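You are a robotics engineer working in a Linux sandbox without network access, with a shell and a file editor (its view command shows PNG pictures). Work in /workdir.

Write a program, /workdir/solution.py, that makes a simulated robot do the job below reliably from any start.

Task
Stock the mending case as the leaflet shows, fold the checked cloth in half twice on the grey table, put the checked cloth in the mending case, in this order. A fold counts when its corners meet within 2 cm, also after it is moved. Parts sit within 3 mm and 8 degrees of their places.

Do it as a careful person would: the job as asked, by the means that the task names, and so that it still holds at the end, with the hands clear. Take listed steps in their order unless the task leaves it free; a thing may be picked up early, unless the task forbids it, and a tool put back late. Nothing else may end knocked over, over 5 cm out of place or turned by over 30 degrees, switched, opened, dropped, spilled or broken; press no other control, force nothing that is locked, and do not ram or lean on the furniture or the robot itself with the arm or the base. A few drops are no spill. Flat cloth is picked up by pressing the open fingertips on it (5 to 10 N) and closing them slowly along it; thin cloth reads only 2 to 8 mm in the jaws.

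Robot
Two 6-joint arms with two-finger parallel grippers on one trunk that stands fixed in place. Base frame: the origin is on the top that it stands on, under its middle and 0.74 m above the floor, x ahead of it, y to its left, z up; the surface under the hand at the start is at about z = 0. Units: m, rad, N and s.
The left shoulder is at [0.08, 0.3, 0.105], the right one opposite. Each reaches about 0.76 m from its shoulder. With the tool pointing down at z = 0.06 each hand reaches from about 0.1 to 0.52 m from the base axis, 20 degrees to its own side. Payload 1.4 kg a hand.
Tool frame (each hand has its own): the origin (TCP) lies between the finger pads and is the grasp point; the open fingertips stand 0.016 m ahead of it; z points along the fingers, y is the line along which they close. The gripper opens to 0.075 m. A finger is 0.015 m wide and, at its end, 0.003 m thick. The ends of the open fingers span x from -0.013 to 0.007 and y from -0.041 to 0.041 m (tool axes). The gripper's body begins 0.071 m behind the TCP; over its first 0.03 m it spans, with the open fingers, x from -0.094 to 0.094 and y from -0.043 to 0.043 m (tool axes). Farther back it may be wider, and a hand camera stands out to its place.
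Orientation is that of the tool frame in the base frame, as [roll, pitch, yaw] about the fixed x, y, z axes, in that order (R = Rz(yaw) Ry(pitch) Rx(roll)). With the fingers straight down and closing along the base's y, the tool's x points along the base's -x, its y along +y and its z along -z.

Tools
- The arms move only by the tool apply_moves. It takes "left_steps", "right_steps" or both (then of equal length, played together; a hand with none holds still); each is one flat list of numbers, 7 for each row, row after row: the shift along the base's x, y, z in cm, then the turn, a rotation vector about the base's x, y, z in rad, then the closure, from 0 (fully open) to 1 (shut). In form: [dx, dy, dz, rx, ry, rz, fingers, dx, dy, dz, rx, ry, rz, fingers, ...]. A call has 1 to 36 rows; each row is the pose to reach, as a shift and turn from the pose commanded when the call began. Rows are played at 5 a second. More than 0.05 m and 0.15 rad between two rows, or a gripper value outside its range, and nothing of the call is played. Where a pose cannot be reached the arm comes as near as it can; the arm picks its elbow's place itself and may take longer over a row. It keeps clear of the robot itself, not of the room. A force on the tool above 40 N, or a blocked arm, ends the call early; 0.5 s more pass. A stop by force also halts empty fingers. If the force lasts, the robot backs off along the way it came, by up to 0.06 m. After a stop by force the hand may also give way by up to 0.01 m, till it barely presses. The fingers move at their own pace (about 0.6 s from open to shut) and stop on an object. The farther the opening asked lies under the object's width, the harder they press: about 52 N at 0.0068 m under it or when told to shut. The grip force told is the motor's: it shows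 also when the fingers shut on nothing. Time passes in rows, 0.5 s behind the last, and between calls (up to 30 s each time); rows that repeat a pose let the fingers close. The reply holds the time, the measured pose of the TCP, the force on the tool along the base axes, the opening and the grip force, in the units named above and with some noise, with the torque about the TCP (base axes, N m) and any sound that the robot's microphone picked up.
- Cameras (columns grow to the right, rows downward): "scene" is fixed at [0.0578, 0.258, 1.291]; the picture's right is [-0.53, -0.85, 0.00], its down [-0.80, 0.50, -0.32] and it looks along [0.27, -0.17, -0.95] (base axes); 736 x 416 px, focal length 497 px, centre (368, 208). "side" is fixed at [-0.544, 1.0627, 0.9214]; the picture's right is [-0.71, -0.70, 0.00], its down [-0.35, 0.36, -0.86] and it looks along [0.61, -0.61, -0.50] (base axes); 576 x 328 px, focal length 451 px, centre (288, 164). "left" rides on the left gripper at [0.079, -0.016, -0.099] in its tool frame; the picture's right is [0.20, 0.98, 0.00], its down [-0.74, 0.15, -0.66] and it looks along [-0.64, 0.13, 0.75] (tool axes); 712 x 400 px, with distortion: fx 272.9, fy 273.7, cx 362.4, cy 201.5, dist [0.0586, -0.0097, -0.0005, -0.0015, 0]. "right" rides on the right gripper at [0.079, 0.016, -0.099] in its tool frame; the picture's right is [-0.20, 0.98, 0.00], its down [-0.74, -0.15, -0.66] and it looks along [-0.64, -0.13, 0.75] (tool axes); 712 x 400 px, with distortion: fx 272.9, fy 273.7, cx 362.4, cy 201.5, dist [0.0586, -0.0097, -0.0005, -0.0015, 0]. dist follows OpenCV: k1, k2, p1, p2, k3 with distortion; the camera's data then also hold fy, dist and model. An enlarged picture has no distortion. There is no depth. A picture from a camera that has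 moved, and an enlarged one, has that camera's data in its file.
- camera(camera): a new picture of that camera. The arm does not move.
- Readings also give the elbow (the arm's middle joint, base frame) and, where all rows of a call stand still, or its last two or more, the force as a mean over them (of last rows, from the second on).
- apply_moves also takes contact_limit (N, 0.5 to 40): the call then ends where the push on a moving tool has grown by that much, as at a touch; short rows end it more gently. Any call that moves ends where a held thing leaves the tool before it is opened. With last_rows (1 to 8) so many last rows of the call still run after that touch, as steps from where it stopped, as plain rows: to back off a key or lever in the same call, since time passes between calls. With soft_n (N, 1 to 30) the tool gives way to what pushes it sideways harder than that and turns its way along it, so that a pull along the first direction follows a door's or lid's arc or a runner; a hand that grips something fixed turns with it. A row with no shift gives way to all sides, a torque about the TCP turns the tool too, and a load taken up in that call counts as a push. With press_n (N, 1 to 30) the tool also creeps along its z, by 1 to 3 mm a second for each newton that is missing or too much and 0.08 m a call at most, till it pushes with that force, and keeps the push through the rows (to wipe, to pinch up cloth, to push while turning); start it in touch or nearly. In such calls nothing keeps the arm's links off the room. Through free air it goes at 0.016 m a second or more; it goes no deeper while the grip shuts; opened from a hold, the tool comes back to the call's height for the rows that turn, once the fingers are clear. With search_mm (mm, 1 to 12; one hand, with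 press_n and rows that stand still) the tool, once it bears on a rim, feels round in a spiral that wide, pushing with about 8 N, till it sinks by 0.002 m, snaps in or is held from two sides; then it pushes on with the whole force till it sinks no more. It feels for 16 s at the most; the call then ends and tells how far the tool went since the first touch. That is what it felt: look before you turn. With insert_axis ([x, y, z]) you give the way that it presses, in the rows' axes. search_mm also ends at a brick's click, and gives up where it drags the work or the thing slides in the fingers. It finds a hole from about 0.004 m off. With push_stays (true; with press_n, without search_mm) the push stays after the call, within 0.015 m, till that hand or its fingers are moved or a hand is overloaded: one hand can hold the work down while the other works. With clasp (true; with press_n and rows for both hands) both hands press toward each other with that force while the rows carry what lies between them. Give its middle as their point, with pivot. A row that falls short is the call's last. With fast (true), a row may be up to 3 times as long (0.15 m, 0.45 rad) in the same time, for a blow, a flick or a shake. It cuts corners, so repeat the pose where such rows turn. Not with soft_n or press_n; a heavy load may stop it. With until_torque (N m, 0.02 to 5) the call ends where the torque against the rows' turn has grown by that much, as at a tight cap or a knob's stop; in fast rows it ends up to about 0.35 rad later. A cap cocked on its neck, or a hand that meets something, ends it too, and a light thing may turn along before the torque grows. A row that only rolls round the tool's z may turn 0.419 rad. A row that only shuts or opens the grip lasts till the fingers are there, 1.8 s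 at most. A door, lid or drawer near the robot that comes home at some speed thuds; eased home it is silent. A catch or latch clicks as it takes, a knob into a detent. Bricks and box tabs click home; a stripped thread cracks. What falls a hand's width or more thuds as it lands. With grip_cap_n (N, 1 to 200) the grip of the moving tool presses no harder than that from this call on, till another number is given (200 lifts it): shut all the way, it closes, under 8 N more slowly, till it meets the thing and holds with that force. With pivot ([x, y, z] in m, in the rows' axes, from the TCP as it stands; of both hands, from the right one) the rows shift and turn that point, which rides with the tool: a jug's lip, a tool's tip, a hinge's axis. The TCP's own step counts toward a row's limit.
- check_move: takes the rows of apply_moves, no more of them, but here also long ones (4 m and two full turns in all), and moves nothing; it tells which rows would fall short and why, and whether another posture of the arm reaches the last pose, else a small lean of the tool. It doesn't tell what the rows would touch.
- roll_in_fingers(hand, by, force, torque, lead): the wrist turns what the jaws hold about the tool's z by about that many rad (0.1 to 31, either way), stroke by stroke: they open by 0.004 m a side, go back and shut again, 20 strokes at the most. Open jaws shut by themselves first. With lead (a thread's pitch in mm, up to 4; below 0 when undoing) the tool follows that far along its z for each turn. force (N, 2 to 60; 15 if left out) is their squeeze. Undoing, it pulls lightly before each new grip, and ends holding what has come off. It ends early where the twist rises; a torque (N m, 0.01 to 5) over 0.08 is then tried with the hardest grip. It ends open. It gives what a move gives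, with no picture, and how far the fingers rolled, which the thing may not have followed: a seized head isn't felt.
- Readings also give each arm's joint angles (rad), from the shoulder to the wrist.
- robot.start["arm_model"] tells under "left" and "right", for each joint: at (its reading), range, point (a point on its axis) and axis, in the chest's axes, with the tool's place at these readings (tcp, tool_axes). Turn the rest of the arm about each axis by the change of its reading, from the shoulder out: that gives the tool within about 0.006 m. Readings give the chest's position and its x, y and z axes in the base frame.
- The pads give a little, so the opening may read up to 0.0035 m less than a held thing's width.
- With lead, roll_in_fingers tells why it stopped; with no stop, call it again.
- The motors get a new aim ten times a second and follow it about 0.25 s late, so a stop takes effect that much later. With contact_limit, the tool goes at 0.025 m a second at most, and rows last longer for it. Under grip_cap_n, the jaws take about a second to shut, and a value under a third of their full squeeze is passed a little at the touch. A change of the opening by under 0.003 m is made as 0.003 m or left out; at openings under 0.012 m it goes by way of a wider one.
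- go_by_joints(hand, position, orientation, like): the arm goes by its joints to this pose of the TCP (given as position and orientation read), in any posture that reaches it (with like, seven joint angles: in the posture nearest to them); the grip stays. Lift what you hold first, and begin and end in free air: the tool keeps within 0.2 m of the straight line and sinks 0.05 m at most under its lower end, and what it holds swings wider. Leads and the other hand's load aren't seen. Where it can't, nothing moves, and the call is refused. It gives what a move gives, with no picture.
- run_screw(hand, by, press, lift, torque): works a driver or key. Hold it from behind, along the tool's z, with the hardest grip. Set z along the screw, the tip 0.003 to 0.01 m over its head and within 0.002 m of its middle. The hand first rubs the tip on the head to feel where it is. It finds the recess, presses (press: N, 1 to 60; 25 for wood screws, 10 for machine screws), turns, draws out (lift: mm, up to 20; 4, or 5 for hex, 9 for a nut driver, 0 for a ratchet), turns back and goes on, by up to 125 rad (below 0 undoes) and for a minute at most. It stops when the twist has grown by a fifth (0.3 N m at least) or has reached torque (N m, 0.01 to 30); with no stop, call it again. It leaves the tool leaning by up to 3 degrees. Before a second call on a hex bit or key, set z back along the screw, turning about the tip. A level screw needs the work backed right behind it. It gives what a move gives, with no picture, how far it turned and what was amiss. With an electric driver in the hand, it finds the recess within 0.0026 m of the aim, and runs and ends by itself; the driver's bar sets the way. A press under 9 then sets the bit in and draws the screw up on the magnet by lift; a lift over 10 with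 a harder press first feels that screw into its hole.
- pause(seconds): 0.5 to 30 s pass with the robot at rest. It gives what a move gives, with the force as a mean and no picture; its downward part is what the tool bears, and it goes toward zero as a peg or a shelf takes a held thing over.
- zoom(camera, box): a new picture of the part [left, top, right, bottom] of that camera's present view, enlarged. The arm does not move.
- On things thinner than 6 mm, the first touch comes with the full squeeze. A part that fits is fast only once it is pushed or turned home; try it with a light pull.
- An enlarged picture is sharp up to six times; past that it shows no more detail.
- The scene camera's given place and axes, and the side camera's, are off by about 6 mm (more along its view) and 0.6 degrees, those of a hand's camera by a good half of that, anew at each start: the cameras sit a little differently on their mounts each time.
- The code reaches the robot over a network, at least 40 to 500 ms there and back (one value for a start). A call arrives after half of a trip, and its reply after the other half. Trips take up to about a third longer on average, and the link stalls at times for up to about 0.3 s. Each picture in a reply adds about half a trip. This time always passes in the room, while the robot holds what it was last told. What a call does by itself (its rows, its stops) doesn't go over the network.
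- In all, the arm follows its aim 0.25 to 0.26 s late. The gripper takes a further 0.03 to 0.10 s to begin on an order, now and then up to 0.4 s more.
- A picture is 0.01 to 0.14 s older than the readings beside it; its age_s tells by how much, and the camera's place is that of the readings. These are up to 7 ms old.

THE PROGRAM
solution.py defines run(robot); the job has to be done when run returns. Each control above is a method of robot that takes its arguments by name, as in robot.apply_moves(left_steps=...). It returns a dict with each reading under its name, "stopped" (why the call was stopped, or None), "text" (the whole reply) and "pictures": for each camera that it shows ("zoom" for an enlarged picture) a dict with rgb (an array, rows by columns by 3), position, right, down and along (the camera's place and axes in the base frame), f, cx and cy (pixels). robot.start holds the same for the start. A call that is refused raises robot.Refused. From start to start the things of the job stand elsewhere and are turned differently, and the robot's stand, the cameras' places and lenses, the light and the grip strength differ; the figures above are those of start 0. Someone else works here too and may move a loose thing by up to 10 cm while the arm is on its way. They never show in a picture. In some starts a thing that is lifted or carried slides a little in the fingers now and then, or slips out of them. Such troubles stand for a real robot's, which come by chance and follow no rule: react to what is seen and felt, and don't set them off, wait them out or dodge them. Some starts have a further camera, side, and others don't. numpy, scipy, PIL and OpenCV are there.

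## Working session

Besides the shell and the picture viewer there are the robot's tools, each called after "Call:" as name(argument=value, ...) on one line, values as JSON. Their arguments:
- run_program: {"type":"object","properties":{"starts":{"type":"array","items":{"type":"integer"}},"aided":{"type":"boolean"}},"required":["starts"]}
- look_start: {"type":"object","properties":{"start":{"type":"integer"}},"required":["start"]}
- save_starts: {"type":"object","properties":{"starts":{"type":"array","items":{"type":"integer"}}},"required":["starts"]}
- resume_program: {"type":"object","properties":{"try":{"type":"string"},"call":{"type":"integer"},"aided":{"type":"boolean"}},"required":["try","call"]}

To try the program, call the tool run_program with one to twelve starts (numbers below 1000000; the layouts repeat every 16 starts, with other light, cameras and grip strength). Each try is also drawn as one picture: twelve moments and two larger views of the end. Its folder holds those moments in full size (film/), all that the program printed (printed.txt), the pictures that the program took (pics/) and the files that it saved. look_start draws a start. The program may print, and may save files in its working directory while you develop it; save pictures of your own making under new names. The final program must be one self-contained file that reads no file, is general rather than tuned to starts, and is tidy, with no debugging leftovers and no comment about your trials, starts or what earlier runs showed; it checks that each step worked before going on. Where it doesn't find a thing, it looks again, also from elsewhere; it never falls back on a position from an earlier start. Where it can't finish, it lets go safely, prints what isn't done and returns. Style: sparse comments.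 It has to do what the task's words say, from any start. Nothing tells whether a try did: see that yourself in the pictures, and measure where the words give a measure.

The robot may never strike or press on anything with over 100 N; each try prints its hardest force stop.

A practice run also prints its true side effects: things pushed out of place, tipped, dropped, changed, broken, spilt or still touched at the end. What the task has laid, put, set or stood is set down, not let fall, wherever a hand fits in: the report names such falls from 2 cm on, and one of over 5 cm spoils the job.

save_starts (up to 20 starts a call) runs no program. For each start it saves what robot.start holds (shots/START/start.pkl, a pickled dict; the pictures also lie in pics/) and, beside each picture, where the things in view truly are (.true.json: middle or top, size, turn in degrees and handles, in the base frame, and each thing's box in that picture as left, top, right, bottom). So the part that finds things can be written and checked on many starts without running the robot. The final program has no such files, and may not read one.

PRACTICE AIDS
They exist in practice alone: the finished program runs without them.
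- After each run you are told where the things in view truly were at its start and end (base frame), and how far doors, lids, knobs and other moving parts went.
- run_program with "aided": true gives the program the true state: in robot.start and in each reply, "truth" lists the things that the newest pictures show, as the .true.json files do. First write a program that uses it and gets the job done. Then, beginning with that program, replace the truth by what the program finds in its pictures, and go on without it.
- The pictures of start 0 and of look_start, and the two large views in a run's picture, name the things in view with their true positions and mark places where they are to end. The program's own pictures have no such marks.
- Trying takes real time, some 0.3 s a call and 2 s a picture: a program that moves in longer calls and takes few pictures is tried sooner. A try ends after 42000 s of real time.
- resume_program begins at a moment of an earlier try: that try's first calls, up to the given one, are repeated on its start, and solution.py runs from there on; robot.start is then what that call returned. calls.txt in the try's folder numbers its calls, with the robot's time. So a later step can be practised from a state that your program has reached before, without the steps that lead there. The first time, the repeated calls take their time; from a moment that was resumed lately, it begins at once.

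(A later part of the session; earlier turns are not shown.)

```bash
cd /workdir && cat src/5_robot.py
```

```text
# --------------------------------------------------------------- the robot

PLAY = np.array([.003, .0015, .0015, .005, .005, .005])
STIFFNESS = np.array([80, 80, 80, 10, 10, 10])
QUIVER = np.array([.004, .012, -.011, .011, .005, 0])
BULK = np.array([[-.005, 0, -.012, .045], [-.04, 0, -.065, .065], [-.044, 0, -.13, .04],
                 [.03, 0, -.11, .025], [.088, 0, -.11, .035]])
RESTS = ((-.5, .15, -.6), (-.9, .35, -.45), (-.3, -.3, -.7), (.1, .1, -.9), (.5, -.7, -.4), (.8, -1, -.3))


def picture_frame(picture):
    axes = np.array([picture['right'], picture['down'], picture['along']]).T
    return pose(picture['position'], Rotation.from_matrix(axes).as_matrix())


def screened(points, eye, centres, radii):
    """Which points lie behind any of the balls."""
    along = unit(points - eye) @ (centres - eye).T
    aside = norm(centres - eye) ** 2 - along ** 2
    return ((aside < radii ** 2) & (along > 0) & (along < norm(points - eye)[:, None])).any(1)


class Camera:
    def __init__(self, rig, name):
        self.rig, self.name = rig, name
        picture = rig.call('camera', camera=name)['pictures'][name]
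        self.frame, self.size = picture_frame(picture), np.array(picture['rgb'].shape[1::-1])
        self.focal, self.centre = picture['f'], np.array([picture['cx'], picture['cy']])
        self.cast = tint(grey_of(picture['rgb'])) - TABLE_TINT

    def pixels(self, local):
        return self.centre + self.focal * local[..., :2] / np.maximum(local[..., 2:], .005)

    def take(self, frame, screens, points=None):
        """A view of the points, or of all that the camera sees, and the frame given with it."""
        middle = half = self.size / 2
        if points is not None:
            pixels = np.clip(self.pixels(apply(inverse(frame), points)), 0, self.size)
            half = half * max((np.ptp(pixels, axis=0) / self.size).max(), 1 / 6)
            middle = np.clip((pixels.min(0) + pixels.max(0)) / 2, half, self.size - half)
        box = np.r_[middle - half, middle + half].round().astype(int).tolist()
        picture = self.rig.call('zoom', camera=self.name, box=box)['pictures']['zoom']
        view = View(picture['rgb'], picture['f'], (picture['cx'], picture['cy']), frame, self.cast, screens)
        return view, picture_frame(picture)


class Arm:
    """One arm. Poses are true ones; only aim, the commanded pose, is in the motors' terms."""

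    def __init__(self, rig, side):
        self.rig, self.room, self.side, self.root = rig, rig.room, side, ROOTS[side]
        self.camera = Camera(rig, side)
        self.take_reading()
        self.aim = self.read_pose
        self.mount = self.given_mount = inverse(self.aim) @ self.camera.frame
        self.offsets = np.zeros(6)
        self.opening = OPEN
        self.held, self.halted = None, False
        self.mirror = np.array([1, 1 if side == 'right' else -1, 1, 1])

    def read(self, key):
        return np.array(self.rig.reading[f'{self.side}_{key}'], float)

    def take_reading(self):
        self.read_pose = pose(self.read('position'), Rotation.from_euler('xyz', self.read('orientation')).as_matrix())

    def read_joints(self):
        return backward(ROOTS[self.side], self.read_pose)

    def true_joints(self, read_pose):
        joints = backward(ROOTS[self.side], read_pose) + self.offsets
        return joints + sag(joints)

    @property
    def joints(self):
        return self.true_joints(self.read_pose)

    @property
    def tool(self):
        return forward(self.root, self.joints)

    @property
    def goal(self):
        return forward(self.root, self.true_joints(self.aim))

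    @property
    def gap(self):
        return float(self.read('finger_gap'))

    @property
    def other(self):
        return self.rig.left if self is self.rig.right else self.rig.right

    def outward(self, point):
        return unit(flat(point - place(self.root)))

    def reaches(self, tools, margin=.015):
        return in_range(backward(self.root, tools) - self.offsets, margin)

    def aim_for(self, tools):
        joints = backward(self.root, np.array(tools))
        return forward(ROOTS[self.side], joints - sag(joints - sag(joints)) - self.offsets)

    def look(self, points=None):
        fingers = [[[x, side * (self.gap / 2 + y), z] for x, z in FINGER for y in (0, finger_thickness(z))]
                   for side in (1, -1)]
        body = grid([-.098, 0], [-.06, .06], [-.064, -.09])
        screens = [apply(inverse(self.mount), corners) for corners in (*fingers, body)]
        view, given = self.camera.take(self.tool @ self.mount, screens, points)
        self.read_pose = given @ inverse(self.given_mount)
        view.frame = self.tool @ self.mount
        keep(view, self.camera)  #D
        return view

    def bulk(self, joints):
        """Centres and radii of a few large balls that hold the whole arm."""
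        sets = (*LINK_BALLS, BULK)
        centres = [apply(frame, balls[:, :3]) for frame, balls in zip(links(self.root, joints), sets)]
        return np.concatenate(centres, -2), np.vstack(sets)[:, 3]

    def apart(self, joints, other_joints):
        (mine, radii), (theirs, _) = self.bulk(joints), self.other.bulk(other_joints)
        return (norm(mine[..., None, :] - theirs[..., None, :, :]) - radii - radii[:, None]).min((-1, -2))

    def clearance(self, tools, gap=None, held=None, without=None, alone=False):
        """The least room round the arm at each tool pose; -1 where it is out of reach."""
        joints = backward(self.root, np.array(tools))
        reached = in_range(joints - self.offsets)
        room = np.full(len(joints), -1.)
        if not reached.any():
            return room
        frames = links(self.root, joints[reached])
        hand = np.vstack([finger_balls(max(self.gap, self.opening) if gap is None else gap),
                          HAND_BALLS * self.mirror])
        if held is not None:
            hand = np.vstack([hand, held.balls()])
        sets = (*LINK_BALLS, hand)
        points = np.concatenate([apply(frame, balls[:, :3]) for frame, balls in zip(frames, sets)], 1)
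        around = np.minimum(self.room.distance(points, without), points[..., 2] + .004) - np.vstack(sets)[:, 3]
        near = [around.min(1), self_clearance(self.side, joints[reached], hand),
                self_clearance(self.side, joints[reached] - self.offsets, hand) - .002]
        if not alone:
            near.append(self.apart(joints[reached], self.other.joints))
        room[reached] = np.min(near, 0)
        return room

    def sweep(self, stops):
        """Closely spaced tool poses on a way through the stops along which the joints turn evenly."""
        way = [stops[:1]]
        for start, end in zip(stops, stops[1:]):
            first, last = backward(self.root, np.array([start, end]))
            count = int((abs(last - first) * [.4, .4, .4, .3, .2, .13]).sum() / .012) + 2
            tools = forward(self.root, np.linspace(first, last, count))
            tools[:, 2, 3] = np.maximum(tools[:, 2, 3], np.linspace(start[2, 3], end[2, 3], count))
            way.append(tools[1:])
        return np.concatenate(way)

    def raised(self, tool, height):
        """A reachable pose above the tool, leaning out or drawn in where it has to be."""
        outward = self.outward(place(tool))
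        choices = np.array([nudged(tool, np.r_[height * Z - pull * outward, lean * np.cross(outward, Z)])
                            for pull in (0, .02, .05, .1) for lean in (0, .15, .3, .5, .8)])
        return next(iter(choices[self.reaches(choices, .03)]), tool)

    def ways(self, start, end):
        yield [start, end]
        for height in (.05, .07, .09, .11, .13, .16, .2):
            yield [start, *(self.raised(tool, max(height - tool[2, 3], 0)) for tool in (start, end)), end]
        ends = backward(self.root, np.array([start, end]))
        for spread in np.linspace(.1, .7, 120):
            first, last = forward(self.root, ends + self.rig.random.normal(0, spread, (2, 6)) * [1, 1, 1, 1, .3, 1])
            yield [start, self.raised(first, .04), self.raised(last, .04), end]

    def travel(self, end, margin=.014):
        """Go to a pose through free air."""
        start = self.tool
        at_ends = self.clearance([start, end], held=self.held)
        at_ends = np.maximum(at_ends * (at_ends > -1), [-.06, -.01]) - .002
        for stops in self.ways(start, end):
            if (self.clearance(stops[1:], held=self.held) < min(0, *at_ends)).any():
                continue
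            way = self.sweep(stops)
            gone = np.r_[0, np.cumsum(norm(np.diff(place(way), axis=0)))]
            needed = np.minimum(margin, np.minimum(at_ends[0] + .15 * gone, at_ends[1] + .15 * (gone[-1] - gone)))
            if (self.clearance(way, held=self.held) >= needed)[gone > .004].all() and self.rig.allows({self: paced(way)}):
                return self.follow(paced(way))
        raise Trouble(f'the {self.side} arm has no free way')

    def steps(self, aims, openings):
        turns = rotvec(aims @ inverse(self.aim))
        for last, turn in zip(turns, turns[1:]):
            if norm(turn - last) > PI:
                turn -= 2 * PI * unit(turn)
        rows = np.c_[100 * (place(aims) - place(self.aim)), turns, np.clip(1 - openings / OPEN, 0, 1)]
        return {f'{self.side}_steps': rows.ravel().tolist()}

    def follow(self, tools, openings=None, **options):
        return self.rig.play({self: (tools, openings)}, **options)

    def glide(self, end, step=.015, **options):
        return self.follow(line(self.goal, end, step) + [end], **options)

    def withdraw(self, distance=.055):
        """Draw the hand back along its fingers, or lift it where that is out of reach."""
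        end = backed(self.goal, distance)
        free = self.reaches(end, 0) and self.rig.allows({self: [end]})
        self.glide(end if free else self.raised(self.goal, distance), .01)

    def quiver(self, tools, strengths):
        """Follow the poses with a small shake of all joints, which cancels their friction."""
        shake = np.outer(strengths * (-1) ** np.arange(len(tools)), QUIVER)
        self.follow([*forward(self.root, backward(self.root, np.array(tools)) + shake), tools[-1], tools[-1]])

    def settle(self, end, step=.015):
        way = line(self.goal, end, step)
        self.quiver(way + [end] * 8, np.r_[np.zeros(len(way)), np.linspace(1.9, .5, 8)])

    def pressing(self, tool, force, push=0 * Z):
        """The pose to command so that the soft joints press the fingertips down with this force, and push them aside."""
        joints = backward(self.root, tool)
        levers = (tip(forward(self.root, joints + 1e-4 * np.eye(6))) - tip(tool)) / 1e-4
        return forward(self.root, joints + levers @ (push - force * Z) / STIFFNESS)

    def leaning(self, tools):
        """The poses, smoothly leant outward about the fingertips where they are out of reach."""
        leans, rows = np.arange(0, 1.2, .03), np.arange(len(tools))
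        axes = np.cross(self.outward(tip(np.array(tools))), Z)
        needed = np.array([leans[self.reaches(swung(tool, np.outer(leans, axis)), .04).argmax()]
                           for tool, axis in zip(tools, axes)])
        needed = (needed - .05 * abs(rows[:, None] - rows)).max(1)
        return [swung(tool, lean * axis) for tool, lean, axis in zip(tools, needed, axes)]

    def set_opening(self, opening, rows=2, **options):
        start = min(self.gap, OPEN) if self.opening < self.gap - .002 else self.opening
        openings = np.r_[np.linspace(start, opening, rows + 1)[1:], opening, opening]
        return self.follow([self.goal] * len(openings), openings, **options)

    def retake_aim(self):
        """Command the present pose anew: pressing and stops leave the commanded one uncertain."""
        self.aim, self.halted = self.read_pose, False
        with suppress(Trouble):
            self.rig.call('go_by_joints', hand=self.side, position=self.read('position').tolist(),
                          orientation=self.read('orientation').tolist(), like=self.read('joint angles').tolist())

    def viewpoints(self, target, distances, count=400, margin=.02):
        """Free tool poses from which the camera has the target in front of the fingers."""
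        draw = self.rig.random.uniform
        yaw = heading(self.outward(target)) + draw(-1.9, 1.9, count) * draw(.2, 1, count)
        tilts = rot(draw(-.4, .4, (count, 3)) * [1, 1, 0])
        matrices = tilts @ hand_down(yaw, draw(-.35, .35, count))
        sight = place(self.mount) + np.outer(draw(*distances, count), self.mount[:3, :3] @ unit(Z - .33 * Y))
        tools = pose(target - (matrices @ sight[..., None])[..., 0], matrices)
        return tools[self.clearance(tools, held=self.held) > margin]

    def sees(self, tools, points):
        """Which points the camera has in view, beside the fingers, at each tool pose."""
        shares = self.camera.pixels(apply(inverse(tools @ self.mount), points)) / self.camera.size
        across, down = abs(shares[..., 0] - .5), shares[..., 1]
        return (across < .45) & (down > .06) & (down < .38 + across)

    def effort(self, tools):
        return abs(backward(self.root, tools) - self.joints) @ [1, 1, .7, .5, .5, .3]

    def gets_to(self, tool):
        try:
            self.travel(tool)
        except Trouble:
            if self.halted:
                if self.held:
                    raise
                self.retake_aim()
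            return False
        return True

    def go_to_any(self, tools):
        if not any(map(self.gets_to, tools[:8])):
            raise Trouble(f'the {self.side} arm cannot get there')

    def stand_aside(self, points):
        """Leave the scene camera's sight of the points, and the room above them."""
        joints = np.array([[swing, *posture, 0, 0] for swing in span(1.8, .15) for posture in RESTS])
        tools = np.concatenate([[self.tool], forward(self.root, joints)])
        tools = tools[self.clearance(tools, held=self.held) > .03]
        eyes = place(self.rig.scene.frame), points.mean(0) + 9 * Z
        hidden = [sum(screened(points, eye, centres, radii + spare).mean() for eye, spare in zip(eyes, (.015, .08)))
                  for centres, radii in map(self.bulk, backward(self.root, tools))]
        tools = tools[np.argsort(np.array(hidden) + .002 * self.effort(tools))]
        if len(tools) and self.effort(tools[0]) > .01:
            self.go_to_any(tools)

    def calibrate(self, sightings):
        """Fit joint offsets, camera mount and root to pairs of joint readings and camera frames."""
        readings, cameras = map(np.array, zip(*sightings))
        doubt = np.r_[[.04] * 6, [.004] * 3, [.006] * 3, .02, .02, .005, .012, .012, 1e-4]

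        def model(unknown):
            return unknown[:6], nudged(self.given_mount, unknown[6:12]), nudged(ROOTS[self.side], unknown[12:])

        def misses(shares):
            offsets, mount, root = model(shares * doubt)
            miss = backward(root, cameras @ inverse(mount)) - readings - offsets - sag(readings + offsets)
            miss = np.nan_to_num(miss / PLAY, nan=50)
            return np.r_[(miss / (1 + (norm(miss)[:, None] / 6) ** 2) ** .4).ravel(), shares]
        fit = least_squares(misses, np.zeros(18))
        self.offsets, self.mount, self.root = model(fit.x * doubt)
        dev('calibrated', self.side, fit.x * doubt * 1000, 'rms', np.sqrt((fit.fun[:-18].reshape(-1, 6) ** 2).mean(0)) * PLAY * 1000, level=1 if len(sightings) > 8 else 2)  #D


def strides(way, step, turn):
    """How many such steps or turns lie between each pose and the next."""
    return np.maximum(norm(np.diff(place(way), axis=0)) / step, norm(rotvec(way[1:] @ inverse(way[:-1]))) / turn)


def paced(way):
    """Rows along closely spaced poses, slow at both ends."""
    gone = np.r_[0, np.cumsum(strides(way, .035, .12) + 1e-9)]
    count = int(gone[-1]) + 4
    speeds = np.minimum(np.minimum(np.arange(count) + 1, count - np.arange(count)), 4)
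    marks = np.interp(np.cumsum(speeds) / speeds.sum() * gone[-1], gone, np.arange(len(way)))
    places = np.array([np.interp(marks, np.arange(len(way)), axis) for axis in place(way).T]).T
    turns = Slerp(np.arange(len(way)), Rotation.from_matrix(way[:, :3, :3]))(marks)
    return [*pose(places, turns.as_matrix()), way[-1]]


class Rig:
    """The robot with its arms and cameras."""

    def __init__(self, robot):
        self.robot, self.reading, self.room, self.arms = robot, robot.start, Room(), ()
        self.random = np.random.default_rng(0)
        self.scene = Camera(self, 'scene')
        self.left, self.right = self.arms = Arm(self, 'left'), Arm(self, 'right')

    def call(self, control, **arguments):
        try:
            reply = getattr(self.robot, control)(**arguments)
        except self.robot.Refused as refusal:
            dev('REFUSED', control, str(refusal))  #D
            raise Trouble(f'the robot refused {control}: {refusal}') from None
        if 'right_position' in reply:
            self.reading = reply
            for arm in self.arms:
                arm.take_reading()
        note_call(self, control, arguments, reply)  #D
        return reply

    def allows(self, ways):
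        """Whether the robot's own check passes the hands' lists of poses."""
        steps = {}
        for arm, tools in ways.items():
            tools = np.array(tools)[np.unique(np.linspace(0, len(tools) - 1, 30).astype(int))]
            steps.update(arm.steps(arm.aim_for(tools), np.full(len(tools), arm.opening)))
        text = self.call('check_move', **steps)['text']
        dev('check', text[:200], level=2 if 'fall short' in text else 3)  #D
        return 'fall short' not in text

    def play(self, plans, **options):
        """Play poses and openings, given for each arm that moves."""
        ways = {arm: np.array([arm.goal, *tools]) for arm, (tools, _) in plans.items()}
        splits = 1 + np.max([strides(way, .045, .14) for way in ways.values()], 0).astype(int)
        rows, count = {}, splits.sum()
        for arm, (_, openings) in plans.items():
            tools = [tool for ends in zip(ways[arm], ways[arm][1:], splits) for tool in line(*ends[:2], 1, PI, ends[2])]
            if np.isnan(backward(arm.root, np.array(tools))).any():
                raise Trouble(f'the {arm.side} arm is too short')
            dev_room(arm, tools)  #D
            rows[arm] = arm.aim_for(tools), np.repeat(np.broadcast_to(arm.opening if openings is None else openings, len(splits)), splits)
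        for some in np.array_split(np.arange(count), -(-count // 24)):
            steps = {}
            for arm, (aims, openings) in rows.items():
                steps.update(arm.steps(aims[some], openings[some]))
            reply = self.call('apply_moves', **steps, **options)
            short, fault = 'out of reach' in reply['text'], None
            for arm, (aims, openings) in rows.items():
                arm.aim, arm.opening = aims[some[-1]], openings[some[-1]]
                if reply['stopped'] or short and norm(place(arm.aim) - place(arm.read_pose)) > .015:
                    arm.aim, arm.halted = arm.read_pose, True
                    fault = reply['stopped'] or f'the {arm.side} arm fell short'
            if fault:
                raise Stopped(fault)

    def carry(self, ways, step=.012, opening=None):
        """Move the hands in step through their lists of poses."""
        rows = {arm: [arm.goal] for arm in ways}
        for stops in zip(*ways.values()):
            count = max(len(line(rows[arm][-1], stop, step, .07)) for arm, stop in zip(ways, stops))
            for arm, stop in zip(ways, stops):
                rows[arm] += line(rows[arm][-1], stop, 1, PI, count)
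        self.play({arm: (arm.leaning(tools[1:] + tools[-1:]), opening) for arm, tools in rows.items()})

    def stand_aside(self, points):
        for arm in self.arms:
            with suppress(Trouble):
                arm.stand_aside(points)

    def look(self, points=None, covers=()):
        """A view from the scene camera with the arms and the covers masked out."""
        screens = [ring(centre, radius, 10)[0] for arm in self.arms for centres, radii in [arm.bulk(arm.joints)]
                   for centre, radius in zip(apply(inverse(self.scene.frame), centres), radii)]
        screens += [apply(inverse(self.scene.frame), cover) for cover in covers]
        view, _ = self.scene.take(self.scene.frame, screens, points)
        keep(view, self.scene)  #D
        return view


def varied(arm, tools, seen):
    """The tool poses, first those whose posture differs most from the postures seen."""
    joints = backward(arm.root, tools)
    novelty = np.min([norm((joints - old) * [1.5, 1.5, 1, 1, 1.5, .45]) for old in seen], 0)
    return tools[np.argsort(.12 * arm.effort(tools) - novelty)]


def calibrate_on_case(arm, centre):
    """Calibrate an arm on views of the case, taken from all over the area round centre."""
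    case, draw = arm.room.case, arm.rig.random.uniform
    board = apply(case, grid([0, .06], [-.1, 0, .1], [BOARD]))
    sightings, postures = [], []
    arm.set_opening(.015)
    for _ in range(22):
        places = centre + draw([-.15, -.18, .125 if len(sightings) < 3 else .105], [.15, .18, .19], (2500, 3))
        yaws = heading(board.mean(0) + .1 * arm.outward(centre) - places) + draw(-2, 2, 2500)
        tools = pose(places, rot(draw(-.4, .4, (2500, 3)) * [1, 1, 0]) @ hand_down(yaws, draw(-.3, .7, 2500)))
        tools = tools[arm.sees(tools, board).all(1)]
        tools = tools[arm.clearance(tools) > .035]
        arm.go_to_any(varied(arm, tools, postures) if postures else tools[np.argsort(arm.effort(tools))])
        postures.append(arm.joints)
        view = arm.look(apply(case, rectangle(-.05, .3, .14, 0)) if len(sightings) > 2 else None)
        camera = fit_case(view, spot_case(view, case) if len(sightings) < 5 else case, .008)
        if camera is not None:
            sightings.append((arm.read_joints(), case @ camera))
            arm.calibrate(sightings)
        if len(sightings) == 11:
            break
    if len(sightings) < 5:
        raise Trouble(f'the {arm.side} hand does not see the case well enough')


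def sight_case(rig):
    """Find the case roughly. Returns the overview that shows it best."""
    room, sightings = rig.room, []
    for sideways in (-.25, 0, -.45, .25):
        area = grid(np.linspace(.18, .55, 8), sideways + span(.24, .04), [0])
        for _ in range(2):
            rig.stand_aside(area)
            overview = rig.look()
            room.case, likeness = find_case(overview)
            area = room.case_area()
            if likeness > .55 and overview.shows(overview.project(area)).mean() > .85:
                return overview
            sightings.append((likeness, overview, room.case))
    likeness, overview, room.case = max(sightings, key=lambda sighting: sighting[0])
    if likeness < .42:
        raise Trouble('the mending case was not found')
    return overview


def learn_room(rig):
    """Find table, leaflet and case, and calibrate the scene camera and both arms on the case."""
    room = rig.room
    hands = np.array([place(arm.tool) for arm in rig.arms])

    def find_furniture(view):
        (room.table, _), (leaflet, merit) = find_table(view, hands), find_leaflet(view)
        room.leaflet = leaflet if merit > .35 else None
        dev('table', place(room.table), 'leaflet', place(leaflet), merit)  #D

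    find_furniture(rig.look())
    overview = sight_case(rig)
    from_scene = fit_case(rig.look(apply(room.case, rectangle(-.05, .32, .14, 0))), room.case, .006)
    if from_scene is not None:
        seen = rig.scene.frame @ inverse(from_scene)
        room.case = pose(place(room.case), rot(heading(seen[:3, 0]) * Z))
        overview.frame = rig.scene.frame = room.case @ from_scene
    find_furniture(overview)
    calibrate_on_case(rig.left, apply(room.case, [.06, .34, 0]))
    rig.left.stand_aside(grid(np.linspace(.1, .55, 8), np.linspace(-.4, .35, 12), [0]))
    calibrate_on_case(rig.right, apply(room.case, [.07, -.05, 0]))
    # So far all frames share the scene camera's error.
    error = np.mean([place(arm.root) - place(ROOTS[arm.side]) for arm in rig.arms], 0)
    for frame in (room.case, room.table, room.leaflet, rig.scene.frame, rig.left.root, rig.right.root):
        if frame is not None:
            frame[:2, 3] -= error[:2]


def follow_case(rig, covers=()):
    """Look whether the case, partly hidden by the covers, has been moved; if so, what it holds has moved with it."""
    room, area = rig.room, rig.room.case_area()
    view = rig.look(area + .8 * (area - area.mean(0)), covers)
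    camera = fit_case(view, room.case, .002, room.parts)
    if camera is None:
        shift, likeness = best_fitting(lambda frames: case_likeness(view, room.case @ frames),
                                       (span(.112, .007), span(.112, .007), span(.5, .05)),
                                       (span(.008, .002), span(.008, .002), span(.05, .01)))
        dev('NOTE case likeness', likeness, case_likeness(view, room.case[None]), place(shift))  #D
        view.frame = room.case @ inverse(room.case @ shift) @ view.frame
        camera = fit_case(view, room.case, .006, room.parts)
    if camera is not None:
        seen = rig.scene.frame @ inverse(camera)
        motion = pose(flat(place(seen)), rot(heading(seen[:3, 0]) * Z)) @ inverse(room.case)
        dev('NOTE case moved', norm(apply(motion, area) - area).max() * 1000)  #D
        if norm(apply(motion, area) - area).max() > .006:
            for part in room.parts:
                if room.grounded(part.foot)[2] > 0:
                    part.foot = apply(motion, part.foot)
            room.case = motion @ room.case
    else: dev('NOTE case not fitted')  #D
```

View /workdir/runs/174_start326/film.png

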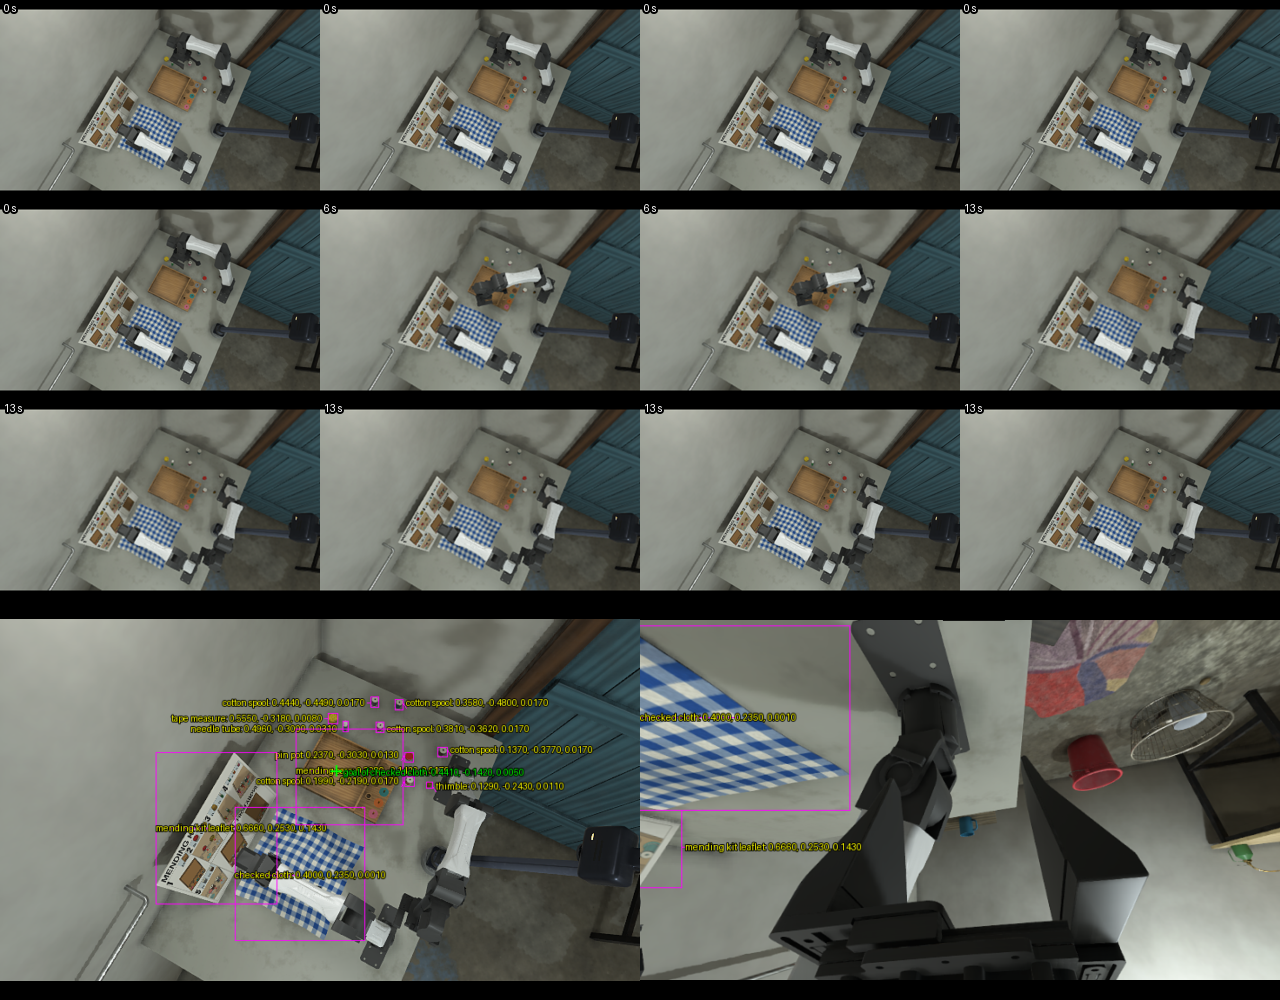

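```bash
cd /workdir && cat lg; for s in 326 411 417 322; do echo == $s; ls runs/174_start$s; ./lg 174_start$s . | cut -c1-200 | head -30; done; cat src/3_room.py
```

```text
#!/bin/bash
# lg RUN [pattern] : level-1 log lines
grep -v "^[0-9]* [0-9]*s     " /workdir/runs/$1/log.txt | tr -s ' ' | sed 's/\[ /[/g' | grep -E "${2:-.}" | cut -c1-${W:-200}
== 326
calls.txt
film
film.png
log.txt
pics
printed.txt
solution.py
views.pkl
4 0s table [0.34 0.076 0. ] leaflet [0.59 0.246 0. ] 1.0904
8 10s case likeness 0.8791
9 10s table [0.342 0.078 0. ] leaflet [0.59 0.248 0. ] 1.0781
10 13s END ['stock the case, fold the cloth twice, put the cloth in the case (the left arm cannot get there)']
== 411
calls.txt
film
film.png
log.txt
pics
printed.txt
solution.py
views.pkl
4 0s table [0.274 -0.178 0. ] leaflet [0.521 -0.052 0. ] 1.0462
8 10s case likeness 0.8285
9 10s table [0.274 -0.182 0. ] leaflet [0.526 -0.048 0. ] 1.1959
10 14s END ['stock the case, fold the cloth twice, put the cloth in the case (the left arm cannot get there)']
== 417
calls.txt
film
film.png
log.txt
pics
printed.txt
solution.py
views.pkl
4 0s table [0.28 -0.078 0. ] leaflet [0.529 0.016 -0. ] 1.0465
8 11s case likeness 0.5424
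9 11s case likeness 0.5363
12 15s case likeness 0.5337
13 15s case likeness 0.5386
14 15s case likeness 0.5509
15 15s table [0.286 -0.064 0. ] leaflet [0.533 0.018 -0. ] 1.213
16 19s END ['stock the case, fold the cloth twice, put the cloth in the case (the left arm cannot get there)']
== 322
calls.txt
film
film.png
log.txt
pics
printed.txt
solution.py
views.pkl
4 0s table [0.292 -0.172 -0. ] leaflet [0.549 -0.024 0. ] 1.1706
8 16s case likeness 0.5291
9 16s case likeness 0.5343
15 34s case likeness 0.4241
19 46s case likeness 0.5347
20 46s case likeness 0.5292
21 46s case likeness 0.5246
25 60s case likeness 0.4955
29 72s case likeness 0.5283
30 72s table [0.294 -0.166 0. ] leaflet [0.549 -0.028 0. ] 1.2114
31 76s END ['stock the case, fold the cloth twice, put the cloth in the case (the left arm cannot get there)']


# --------------------------------------------------------------- obstacles

def box_distance(points, low, high):
    beyond = np.maximum(np.subtract(low, points), points - high)
    return norm(np.maximum(beyond, 0)) + np.minimum(beyond.max(-1), 0)


def rod_distance(points, foot, axis, radius, length):
    along = (points - foot) @ axis
    aside = np.sqrt(np.maximum(((points - foot) ** 2).sum(-1) - along ** 2, 0)) - radius
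    beyond = np.maximum(-along, along - length)
    return (np.hypot(np.maximum(aside, 0), np.maximum(beyond, 0))
            + np.minimum(np.maximum(aside, beyond), 0))


def body_distance(points):
    """Distance to the robot's fixed parts."""
    near = [rod_distance(points, np.array([-.015, 0, 0]), Z, .05, .1),
            rod_distance(points, np.array([-.015, 0, .05]), unit(Z - .15 * X), .04, .9)]
    near += [box_distance(points - flat(place(root)), [-.036, -.1, 0], [.036, .1, .075]) for root in ROOTS.values()]
    return np.min(near, 0)


def self_clearance(side, joints, balls):
    """Room between a hand and the robot's body, its own shoulder and its upper arm."""
    frames = links(ROOTS[side], joints)
    shoulder = ROOTS[side] @ pose(0 * Z, rot(np.outer(joints[:, 0], Z)))
    points = [apply(frame, balls[:, :3]) for frame in
              (frames[3], inverse(shoulder) @ frames[3], inverse(frames[0]) @ frames[3])]
    near = [body_distance(points[0]),
            box_distance(points[1], [-.04, -.03, -.03], [.06, .03, .027]),
            box_distance(points[2], [-.044, -.026, -.03], [.044, .026, .264])]
    return (np.min(near, 0) - balls[:, 3]).min(-1)


def case_distance(points):
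    """Distance to the case, for points in its frame."""
    mirrored = np.stack([points[..., 0], abs(points[..., 1]), points[..., 2]], -1)
    boxes = [([CASE_FRONT, -1, 0], [TRAY_FRONT, CASE_SIDE, BOARD]),
             ([TRAY_FRONT, -1, 0], [CASE_BACK, CASE_SIDE, TRAY_FLOOR]),
             ([TRAY_FRONT, -1, 0], [TRAY_FRONT + WALL, CASE_SIDE, WALL_TOP]),
             ([CASE_BACK - WALL, -1, 0], [CASE_BACK, CASE_SIDE, WALL_TOP]),
             ([TRAY_FRONT, CASE_SIDE - WALL, 0], [CASE_BACK, CASE_SIDE, WALL_TOP])]
    radii = {'needle tube': .0115, 'thimble': .007, **dict.fromkeys(THREADS, .003)}
    return np.min([box_distance(mirrored, *box) for box in boxes]
                  + [rod_distance(points, flat(np.array(SEATS[name][:3])), Z, radius, SEATS[name][2])
                     for name, radius in radii.items()], 0)


TABLE_HALF = np.array([.4, .6, 0])
LEAFLET = np.array([[0, .21, 0], [0, -.21, 0], [.098, -.21, .285], [.098, .21, .285]])


def best_fitting(merit, *stages):
    """Grid search for x, y and yaw, each stage round the best of the one before."""
    best = np.zeros(3)
    for axes in stages:
        states = best + grid(*axes)
        merits = np.concatenate([merit(planar(some)) for some in np.array_split(states, 20)])
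        best = states[merits.argmax()]
    return planar(best), merits.max()


def find_table(view, standing):
    """The table's frame; the given points lie over it."""
    points, tangents = border(rectangle(-TABLE_HALF[0], TABLE_HALF[0], TABLE_HALF[1], 0), 40)
    inward = np.cross(Z, tangents)
    foreign = (1 - view.colour('table')) * view.free

    def merit(frames):
        rims = [np.multiply(*alignment(view, apply(frames, points + k * inward), tangents)) for k in span(.008, .004)]
        along = np.reshape(rims, (len(rims), len(frames), -1, 10)).mean(3).max(0).mean(1)
        bare = 1 - lookup(foreign, view.project(apply(frames, points + .04 * inward))).mean(1)
        beyond = np.maximum(abs(apply(inverse(frames), flat(standing))) - TABLE_HALF - .03, 0)
        return along + bare - 5 * beyond.max((1, 2))
    return best_fitting(merit, (np.arange(.15, .4, .008), span(.24, .008), [0]),
                        (span(.008, .002), span(.008, .002), span(.015, .005)))


def find_leaflet(view):
    points, tangents = border(LEAFLET, 14)
    inward = unit(np.cross(np.cross(tangents, LEAFLET.mean(0) - points), tangents))
    light = np.log(view.soft.mean(2) + 10)
    drawings = grid([.3], np.linspace(-.17, .17, 9), np.linspace(.04, .2, 5))
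    drawings[:, 0] = drawings[:, 2] * LEAFLET[2, 0] / LEAFLET[2, 2]

    def merit(frames):
        inner, outer = (view.project(apply(frames, points + k * inward)) for k in (.004, -.008))
        step = np.clip((lookup(light, inner) - lookup(light, outer)) / .2, -1, 1)
        drawn = lookup(view.colour('wood') * view.free, view.project(apply(frames, drawings))).mean(1)
        return (step * view.shows(outer)).mean(1) + np.minimum(drawn, .25)
    return best_fitting(merit, (np.arange(.4, .7, .007), span(.6, .012), span(.3, .04)),
                        (span(.008, .002), span(.012, .002), span(.04, .01)))


class Room:
    """What stands where, as far as it has been seen."""

    def __init__(self):
        self.table = self.leaflet = self.case = None
        self.parts = []

    def on_table(self, points, margin=0.):
        return (abs(apply(inverse(self.table), points)) < TABLE_HALF - margin)[..., :2].all(-1)

    def case_area(self):
        return apply(self.case, grid([-.03, 0, .03, .06, .14, .22, .3], span(.13, .0325), [0]))

    def grounded(self, points):
        """The points let down onto the table or the case."""
        x, y, _ = np.moveaxis(apply(inverse(self.case), points), -1, 0)
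        inside = (CASE_FRONT < x) & (x < CASE_BACK) & (abs(y) < CASE_SIDE)
        return flat(points) + np.multiply.outer(inside * np.where(x < TRAY_FRONT, BOARD, TRAY_FLOOR), Z)

    def far_distance(self, points):
        """Distance to the leaflet and to the walls that may stand behind and beside the table."""
        local = apply(inverse(self.table), points)
        walls = np.minimum(TABLE_HALF[0] - local[..., 0], TABLE_HALF[1] + .04 - abs(local[..., 1]))
        if self.leaflet is None:
            return walls
        local = apply(inverse(self.leaflet), points)
        slope = unit(LEAFLET[2] - LEAFLET[1])
        local[..., 0] = local[..., 0] * slope[2] - local[..., 2] * slope[0]
        return np.minimum(walls, box_distance(local, [0, -.21, -1], [.15, .21, .29]))

    def distance(self, points, without=None):
        near = self.far_distance(points)
        low = points[..., 2] < .12
        things = [part.distance(points[low]) for part in self.parts if part is not without]
        if self.case is not None:
            things.append(case_distance(apply(inverse(self.case), points[low])))
        near[low] = np.min([near[low]] + things, 0)
        return near

    def in_sight(self, part, eyes):
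        """From which places nothing stands before the part."""
        rays = part.middle + unit(eyes - part.middle)[:, None] * np.arange(.02, .16, .01)[:, None]
        return np.minimum(self.distance(rays, part), body_distance(rays)).min(1) > .008

    def free_spots(self, step):
        spots = self.grounded(apply(self.table, grid(span(TABLE_HALF[0], step), span(TABLE_HALF[1], step), [0])))
        above = spots + .004 * Z
        near = [self.far_distance(above), body_distance(above), case_distance(apply(inverse(self.case), above))]
        return spots[np.min(near, 0) > .002]
```

```bash
cd /workdir && grep -n "stand_aside" src/*.py old/src_v14/5_robot.py; grep -n "^RESTS" old/src_v1[345]/5_robot.py; sed -n '/^def learn_room/,/^    # So far/p' old/src_v14/5_robot.py; cat t98.py | head -60
```

```text
src/5_robot.py:281:    def stand_aside(self, points):
src/5_robot.py:393:    def stand_aside(self, points):
src/5_robot.py:396:                arm.stand_aside(points)
src/5_robot.py:446:            rig.stand_aside(area)
src/5_robot.py:478:    rig.left.stand_aside(grid(np.linspace(.1, .55, 8), np.linspace(-.4, .35, 12), [0]))
src/6_stock.py:66:            arm.stand_aside(sample)
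src/6_stock.py:389:                    self.rig.stand_aside(self.room.case_area())
src/7_cloth.py:373:        right.stand_aside(self.corners[right] + grid(span(.12, .04), span(.12, .04), [0]))
src/7_cloth.py:409:                    arm.stand_aside(area)
src/7_cloth.py:485:                        arm.stand_aside(apply(motions[::4], self.sheet.points(.05)).reshape(-1, 3))
src/7_cloth.py:577:        rig.left.stand_aside(grid(np.linspace(.1, .55, 8), np.linspace(-.4, .2, 12), [0]))
src/7_cloth.py:598:            self.rig.stand_aside(self.room.case_area())
old/src_v14/5_robot.py:280:    def stand_aside(self, points):
old/src_v14/5_robot.py:447:            arm.stand_aside(area)
old/src_v14/5_robot.py:461:    rig.left.stand_aside(grid(np.linspace(.1, .55, 8), np.linspace(-.4, .35, 12), [0]))
old/src_v14/5_robot.py:476:            arm.stand_aside(area)
old/src_v15/5_robot.py:10:RESTS = ((-.5, .15, -.6), (-.9, .35, -.45), (-.3, -.3, -.7), (.1, .1, -.9), (.5, -.7, -.4), (.8, -1, -.3))
def learn_room(rig):
    """Find table, leaflet and case, and calibrate the scene camera and both arms on the case."""
    room = rig.room

    def find_furniture(view):
        (room.table, _), (leaflet, merit) = find_table(view), find_leaflet(view)
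        room.leaflet = leaflet if merit > .35 else None
        dev('table', place(room.table), 'leaflet', place(leaflet), merit)  #D

    find_furniture(rig.look())
    for sideways in (-.25, 0, -.45, .25):
        area = grid(np.linspace(.18, .55, 8), sideways + span(.24, .04), [0])
        for arm in rig.arms:
            arm.stand_aside(area)
        overview = rig.look()
        room.case = find_case(overview)
        if room.case is not None:
            break
    else:
        raise Trouble('the mending case was not found')
    from_scene = fit_case(rig.look(apply(room.case, rectangle(-.05, .32, .14, 0))), room.case, .006)
    if from_scene is not None:
        seen = rig.scene.frame @ inverse(from_scene)
        room.case = pose(place(room.case), rot(heading(seen[:3, 0]) * Z))
        overview.frame = rig.scene.frame = room.case @ from_scene
    find_furniture(overview)
    calibrate_on_case(rig.left, apply(room.case, [.06, .34, 0]))
    rig.left.stand_aside(grid(np.linspace(.1, .55, 8), np.linspace(-.4, .35, 12), [0]))
    calibrate_on_case(rig.right, apply(room.case, [.07, -.05, 0]))
    # So far all frames share the scene camera's error.
"""t98.py: how much of the case stand_aside can uncover"""
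from devlib import *
import devlib; devlib.VERB=0
from multiprocessing import Pool
def go(self,tools): self.read_pose=self.aim=tools[0]
Arm.go_to_any=go
def one(i):
    out=[]
    for n in (4,6):
        devlib.RESTS=RESTS0[:n]
        rig=shot_rig(i); v=rig.look(); tab,case,leaf=layout(i)
        rig.room.table=pose(tab); rig.room.leaflet=find_leaflet(v)[0]
        area=case+grid([-.03, 0, .03, .06, .17, .29], span(.12, .03), [0])
        rig.stand_aside(area); v=rig.look(); out.append(v.shows(v.project(area)).mean())
    return i,*out,*v.eye,*rig.right.joints[:2]
RESTS0=RESTS
with Pool(2) as p: R=np.array(p.map(one,[int(a) for a in sys.argv[1:]] or SHOTS))
print(R[(R[:,1:3]<.97).any(1)].round(2))
```

```bash
cd /workdir && cat > t100.py <<'E'
from devlib import *
for p in RESTS:
    t=forward(ROOTS['right'],np.array([0,*p,0,0])); print(p, place(t).round(3), t[:3,2].round(2))
E
python3 t100.py; sed -n 55,75p src/6_stock.py; sed -n 380,395p src/6_stock.py; sed -n 368,376p src/7_cloth.py; sed -n 400,415p src/7_cloth.py
```

```text
(-0.5, 0.15, -0.6) [ 0.333 -0.3    0.301] [ 0.81  0.   -0.58]
(-0.9, 0.35, -0.45) [ 0.229 -0.3    0.281] [ 0.84  0.   -0.54]
(-0.3, -0.3, -0.7) [ 0.39  -0.3    0.438] [ 0.96  0.   -0.27]
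(0.1, 0.1, -0.9) [ 0.48  -0.3    0.166] [ 0.64  0.   -0.76]
(0.5, -0.7, -0.4) [ 0.534 -0.3    0.221] [ 0.56  0.   -0.83]
(0.8, -1, -0.3) [ 0.574 -0.3    0.164] [ 0.48  0.   -0.88]
                                            for old in self.room.parts):
                self.room.parts.append(part)
                dev('noted', part)  #D

    def search(self):
        """Look where least has been seen, in turn with the scene camera and with the hand."""
        arm, case = self.arm, self.room.case
        centre, radius = (self.fallen.foot, .1 + .03 * self.searches) if self.fallen else (apply(case, PARTS_MIDDLE), PARTS_SPREAD)
        interest = (self.unseen + .01) * np.exp(-norm((self.spots - centre) / radius) ** 4)
        sample = self.rig.random.choice(self.spots, 300, p=interest / interest.sum())
        if self.searches % (3 if self.fallen else 5) == 0:
            arm.stand_aside(sample)
            for spot in [centre] if self.fallen and not self.searches else apply(case, grid([-.08, .25], [-.16], [0])):
                self.note(self.rig.look(spot + grid([-.19, .19], [-.22, .22], [0])))
        else:
            tools = np.concatenate([arm.viewpoints(spot, (.24, .34), 25, .03) for spot in sample[:30]])
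            tools = tools[tools[:, 2, 3] > .11]
            covered = arm.sees(tools, sample) & (norm(sample - place(tools @ arm.mount)[:, None]) < .4)
            arm.go_to_any(tools[np.argsort(-covered.sum(1))])
            self.note(arm.look(sample if self.fallen else None), .5)
        self.searches += 1

    def stock(self, name):
        """Set a part in its place. Returns the fault if that cannot be done."""
        save_state(self, self.rig, name[:4].strip())  #D
        self.fallen, self.searches = None, 0
        for self.failures in range(10):
            try:
                if self.failures:
                    self.recover()
                    self.rig.stand_aside(self.room.case_area())
                    follow_case(self.rig)
                if not (self.fallen and self.fell_home()):
                    self.pick(self.find(name))
                    self.insert()
                return None
            except SETBACKS as trouble:
        self.insets = {left: .022, right: .042}
        self.stroke(onward - .02, 1, .066)
        dev_step(self)  #D
        self.leave()
        self.see_corners([right], -1)
        right.stand_aside(self.corners[right] + grid(span(.12, .04), span(.12, .04), [0]))
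        self.arms, self.corners[left], self.insets[left], self.splays[left] = [left], self.corners[right], 0, .1
        self.onward = rot(PI / 4 * Z) @ self.onward
        left.travel(self.tool(left, -.07, .05))

    def survey(self):
        """See all of the cloth, with a hand camera too where the scene camera's sight is blocked."""
        rig = self.rig
        area = self.sheet.points(.04) if self.sheet else self.room.free_spots(.05)
        direction, views = self.sheet.frame[:3, 0] if self.sheet else X, []
        for attempt in range(5):
            if attempt < 2:
                for arm in rig.arms:
                    arm.stand_aside(area)
                views = [rig.look(area + .3 * (area - area.mean(0)))]
            else:
                views += self.look_closer(area[cloth_evidence(views, area) == 0] if self.sheet else area)
            self.sheet = find_sheet(views, self.room, direction)
            area = self.sheet.points(.015) if self.sheet else self.room.free_spots(.05)
            if self.sheet and (cloth_evidence(views, area) == 0).mean() <= .02 * attempt:
```

```bash
cd /workdir && cat > e.py <<'E'
from ed import *
f='5_robot.py'
sub(f,"RESTS = ((-.5, .15, -.6), (-.9, .35, -.45), (-.3, -.3, -.7), (.1, .1, -.9), (.5, -.7, -.4), (.8, -1, -.3))",
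"RESTS = ((-.5, .15, -.6), (-.9, .35, -.45), (-.3, -.3, -.7), (.1, .1, -.9))\nLOW_RESTS = ((.5, -.7, -.4), (.8, -1, -.3))")
sub(f,'''    def stand_aside(self, points):
        """Leave''','''    def stand_aside(self, points, postures=RESTS):
        """Leave''')
sub(f,"for posture in RESTS])","for posture in postures])")
sub(f,'''    def stand_aside(self, points):
        for arm in self.arms:
            with suppress(Trouble):
                arm.stand_aside(points)''','''    def stand_aside(self, points, postures=RESTS):
        for arm in self.arms:
            with suppress(Trouble):
                arm.stand_aside(points, postures)''')
sub(f,'''        for _ in range(2):
            rig.stand_aside(area)
''','''        for postures in (RESTS, RESTS + LOW_RESTS):
            rig.stand_aside(area, postures)
''')
sub(f,'''    rig.left.stand_aside(grid(np.linspace(.1, .55, 8), np.linspace(-.4, .35, 12), [0]))
    calibrate_on_case(rig.right''','''    calibrate_on_case(rig.right''')
sub(f,'''    sightings, postures = [], []
    arm.set_opening(.015)''','''    sightings, postures = [], []
    arm.other.stand_aside(grid(np.linspace(.1, .55, 8), np.linspace(-.4, .35, 12), [0]))
    arm.set_opening(.015)''')
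E
python3 e.py; cat t96.py | head -40; grep -n "def shot_rig" -A25 devlib.py
```

```text
"""t96.py: table, leaflet, case on all saved starts"""
from devlib import *
import devlib; devlib.VERB=0
from multiprocessing import Pool
def one(i):
    rig=shot_rig(i); v=rig.look(); tab,case,leaf=layout(i); t0=time.time()
    hands=np.array([place(a.tool) for a in rig.arms])
    t,m=find_table(v,hands if HANDS else hands*0+[.2,0,0]); l,ml=find_leaflet(v)
    seen=v.shows(v.project(case+grid([-.01,.01],span(.1,.011),[.01]))).mean()
    c,mc=find_case(v)
    return i,v.eye,norm(place(t)-tab),m,norm((apply(l,[.06,0,0])-leaf)[:2]),ml,seen,norm(apply(c,[.3,0,0])-case-[.3,0,0])+norm(place(c)-case),mc,(abs(hands-tab)-TABLE_HALF)[:,:2].max(),time.time()-t0
HANDS=0
with Pool(2) as p: R=p.map(one,[int(a) for a in sys.argv[1:]] or SHOTS)
for r in R:
    if r[2]>.03 or r[4]>.03 or r[5]<.5 or (r[7]>.06 and r[8]>.35) or sys.argv[1:]: print(r[0],r[1].round(2),'table %.3f %.2f leaf %.3f %.2f case seen %.2f err %.3f merit %.2f'%r[2:9])
A=np.array([r[2:] for r in R])
print(len(R),'table err',np.percentile(A[:,0],[50,90,100]),'t',A[:,-1].mean(),'hands beyond',np.sort(A[:,-2])[-5:])
ok=A[:,5]<.06
for lo,hi in ((-1,.2),(.2,.5),(.5,.8),(.8,.95),(.95,1)):
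    s=(A[:,4]>lo)&(A[:,4]<=hi); print(lo,hi,s.sum(),'ok',(s&ok).sum(),np.sort(A[s&ok,6]).round(2)[:12],'false',np.sort(A[s&~ok,6]).round(2))
57:def shot_rig(i):
58-    start=pickle.load(open(f'/workdir/shots/{i}/start.pkl','rb'))
59-    class R:
60-        class Refused(Exception): pass
61-        def camera(s,camera): return dict(pictures=start['pictures'])
62-        def zoom(s,camera,box): return dict(pictures=dict(zoom=start['pictures'][camera]))
63-        def check_move(s,**k): return dict(text='')
64-    r=R(); r.start=start; return Rig(r)
65-_T={}
66-def layout(i):
67-    if i%16 not in _T:
68-        t=truth(i); g=lambda n,k:np.array([x for x in t if x['name']==n and k in x][0][k])
69-        lf=[x for x in t if 'leaflet' in x['name']][0]
70-        _T[i%16]=g('grey table','top'),g('mending case','top')-[.18,0,.005],np.array(lf.get('centre',lf.get('middle')))
71-    return _T[i%16]
72-SHOTS=sorted(int(f.split('/')[-1]) for f in glob.glob('/workdir/shots/*'))
```

```bash
cd /workdir && cat > t100.py <<'E'
"""t100.py: start-up motion planning on all saved starts (teleporting arms)"""
from devlib import *
import devlib; devlib.VERB=0
from multiprocessing import Pool
def fol(self,tools,openings=None,**k):
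    self.read_pose=self.aim=self.aim_for([tools[-1]])[0]
    if openings is not None: self.opening=np.ravel(openings)[-1]; self.rig.reading[self.side+'_finger_gap']=self.opening
Arm.follow=fol
Arm.look=lambda s,p=None:s
Arm.calibrate=lambda s,x:None
devlib.spot_case=lambda v,c:c
devlib.fit_case=lambda arm,c,t: inverse(c)@arm.tool@arm.mount
def one(i):
    rig=shot_rig(i); v=rig.look(); tab,case,leaf=layout(i); room=rig.room
    room.table=pose(tab); room.leaflet=find_leaflet(v)[0]
    try:
        rig.stand_aside(grid(np.linspace(.18, .55, 8), -.25 + span(.24, .04), [0]))
        room.case=pose(case); area=room.case_area(); v=rig.look(); a=v.shows(v.project(area)).mean()
        if a<=.85 or i%2: rig.stand_aside(area,RESTS+LOW_RESTS)
        v=rig.look(); b=v.shows(v.project(area)).mean()
        calibrate_on_case(rig.left, apply(room.case, [.06, .34, 0]))
        calibrate_on_case(rig.right, apply(room.case, [.07, -.05, 0]))
        return i,a,b,''
    except Trouble as t: return i,a,b,str(t)
with Pool(2) as p:
    for r in p.imap(one,[int(a) for a in sys.argv[1:]] or SHOTS):
        if r[3] or r[2]<.9: print(r,flush=True)
E
time timeout 570 python3 t100.py
```

```text
(430, np.float64(0.6825396825396826), np.float64(0.873015873015873), '')
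(462, np.float64(0.8888888888888888), np.float64(0.8888888888888888), '')
real	3m45.016s
user	6m34.301s
sys	0m23.859s
```

```bash
cd /workdir
python3 build.py x/full.py
```

```text
2624 lines
```

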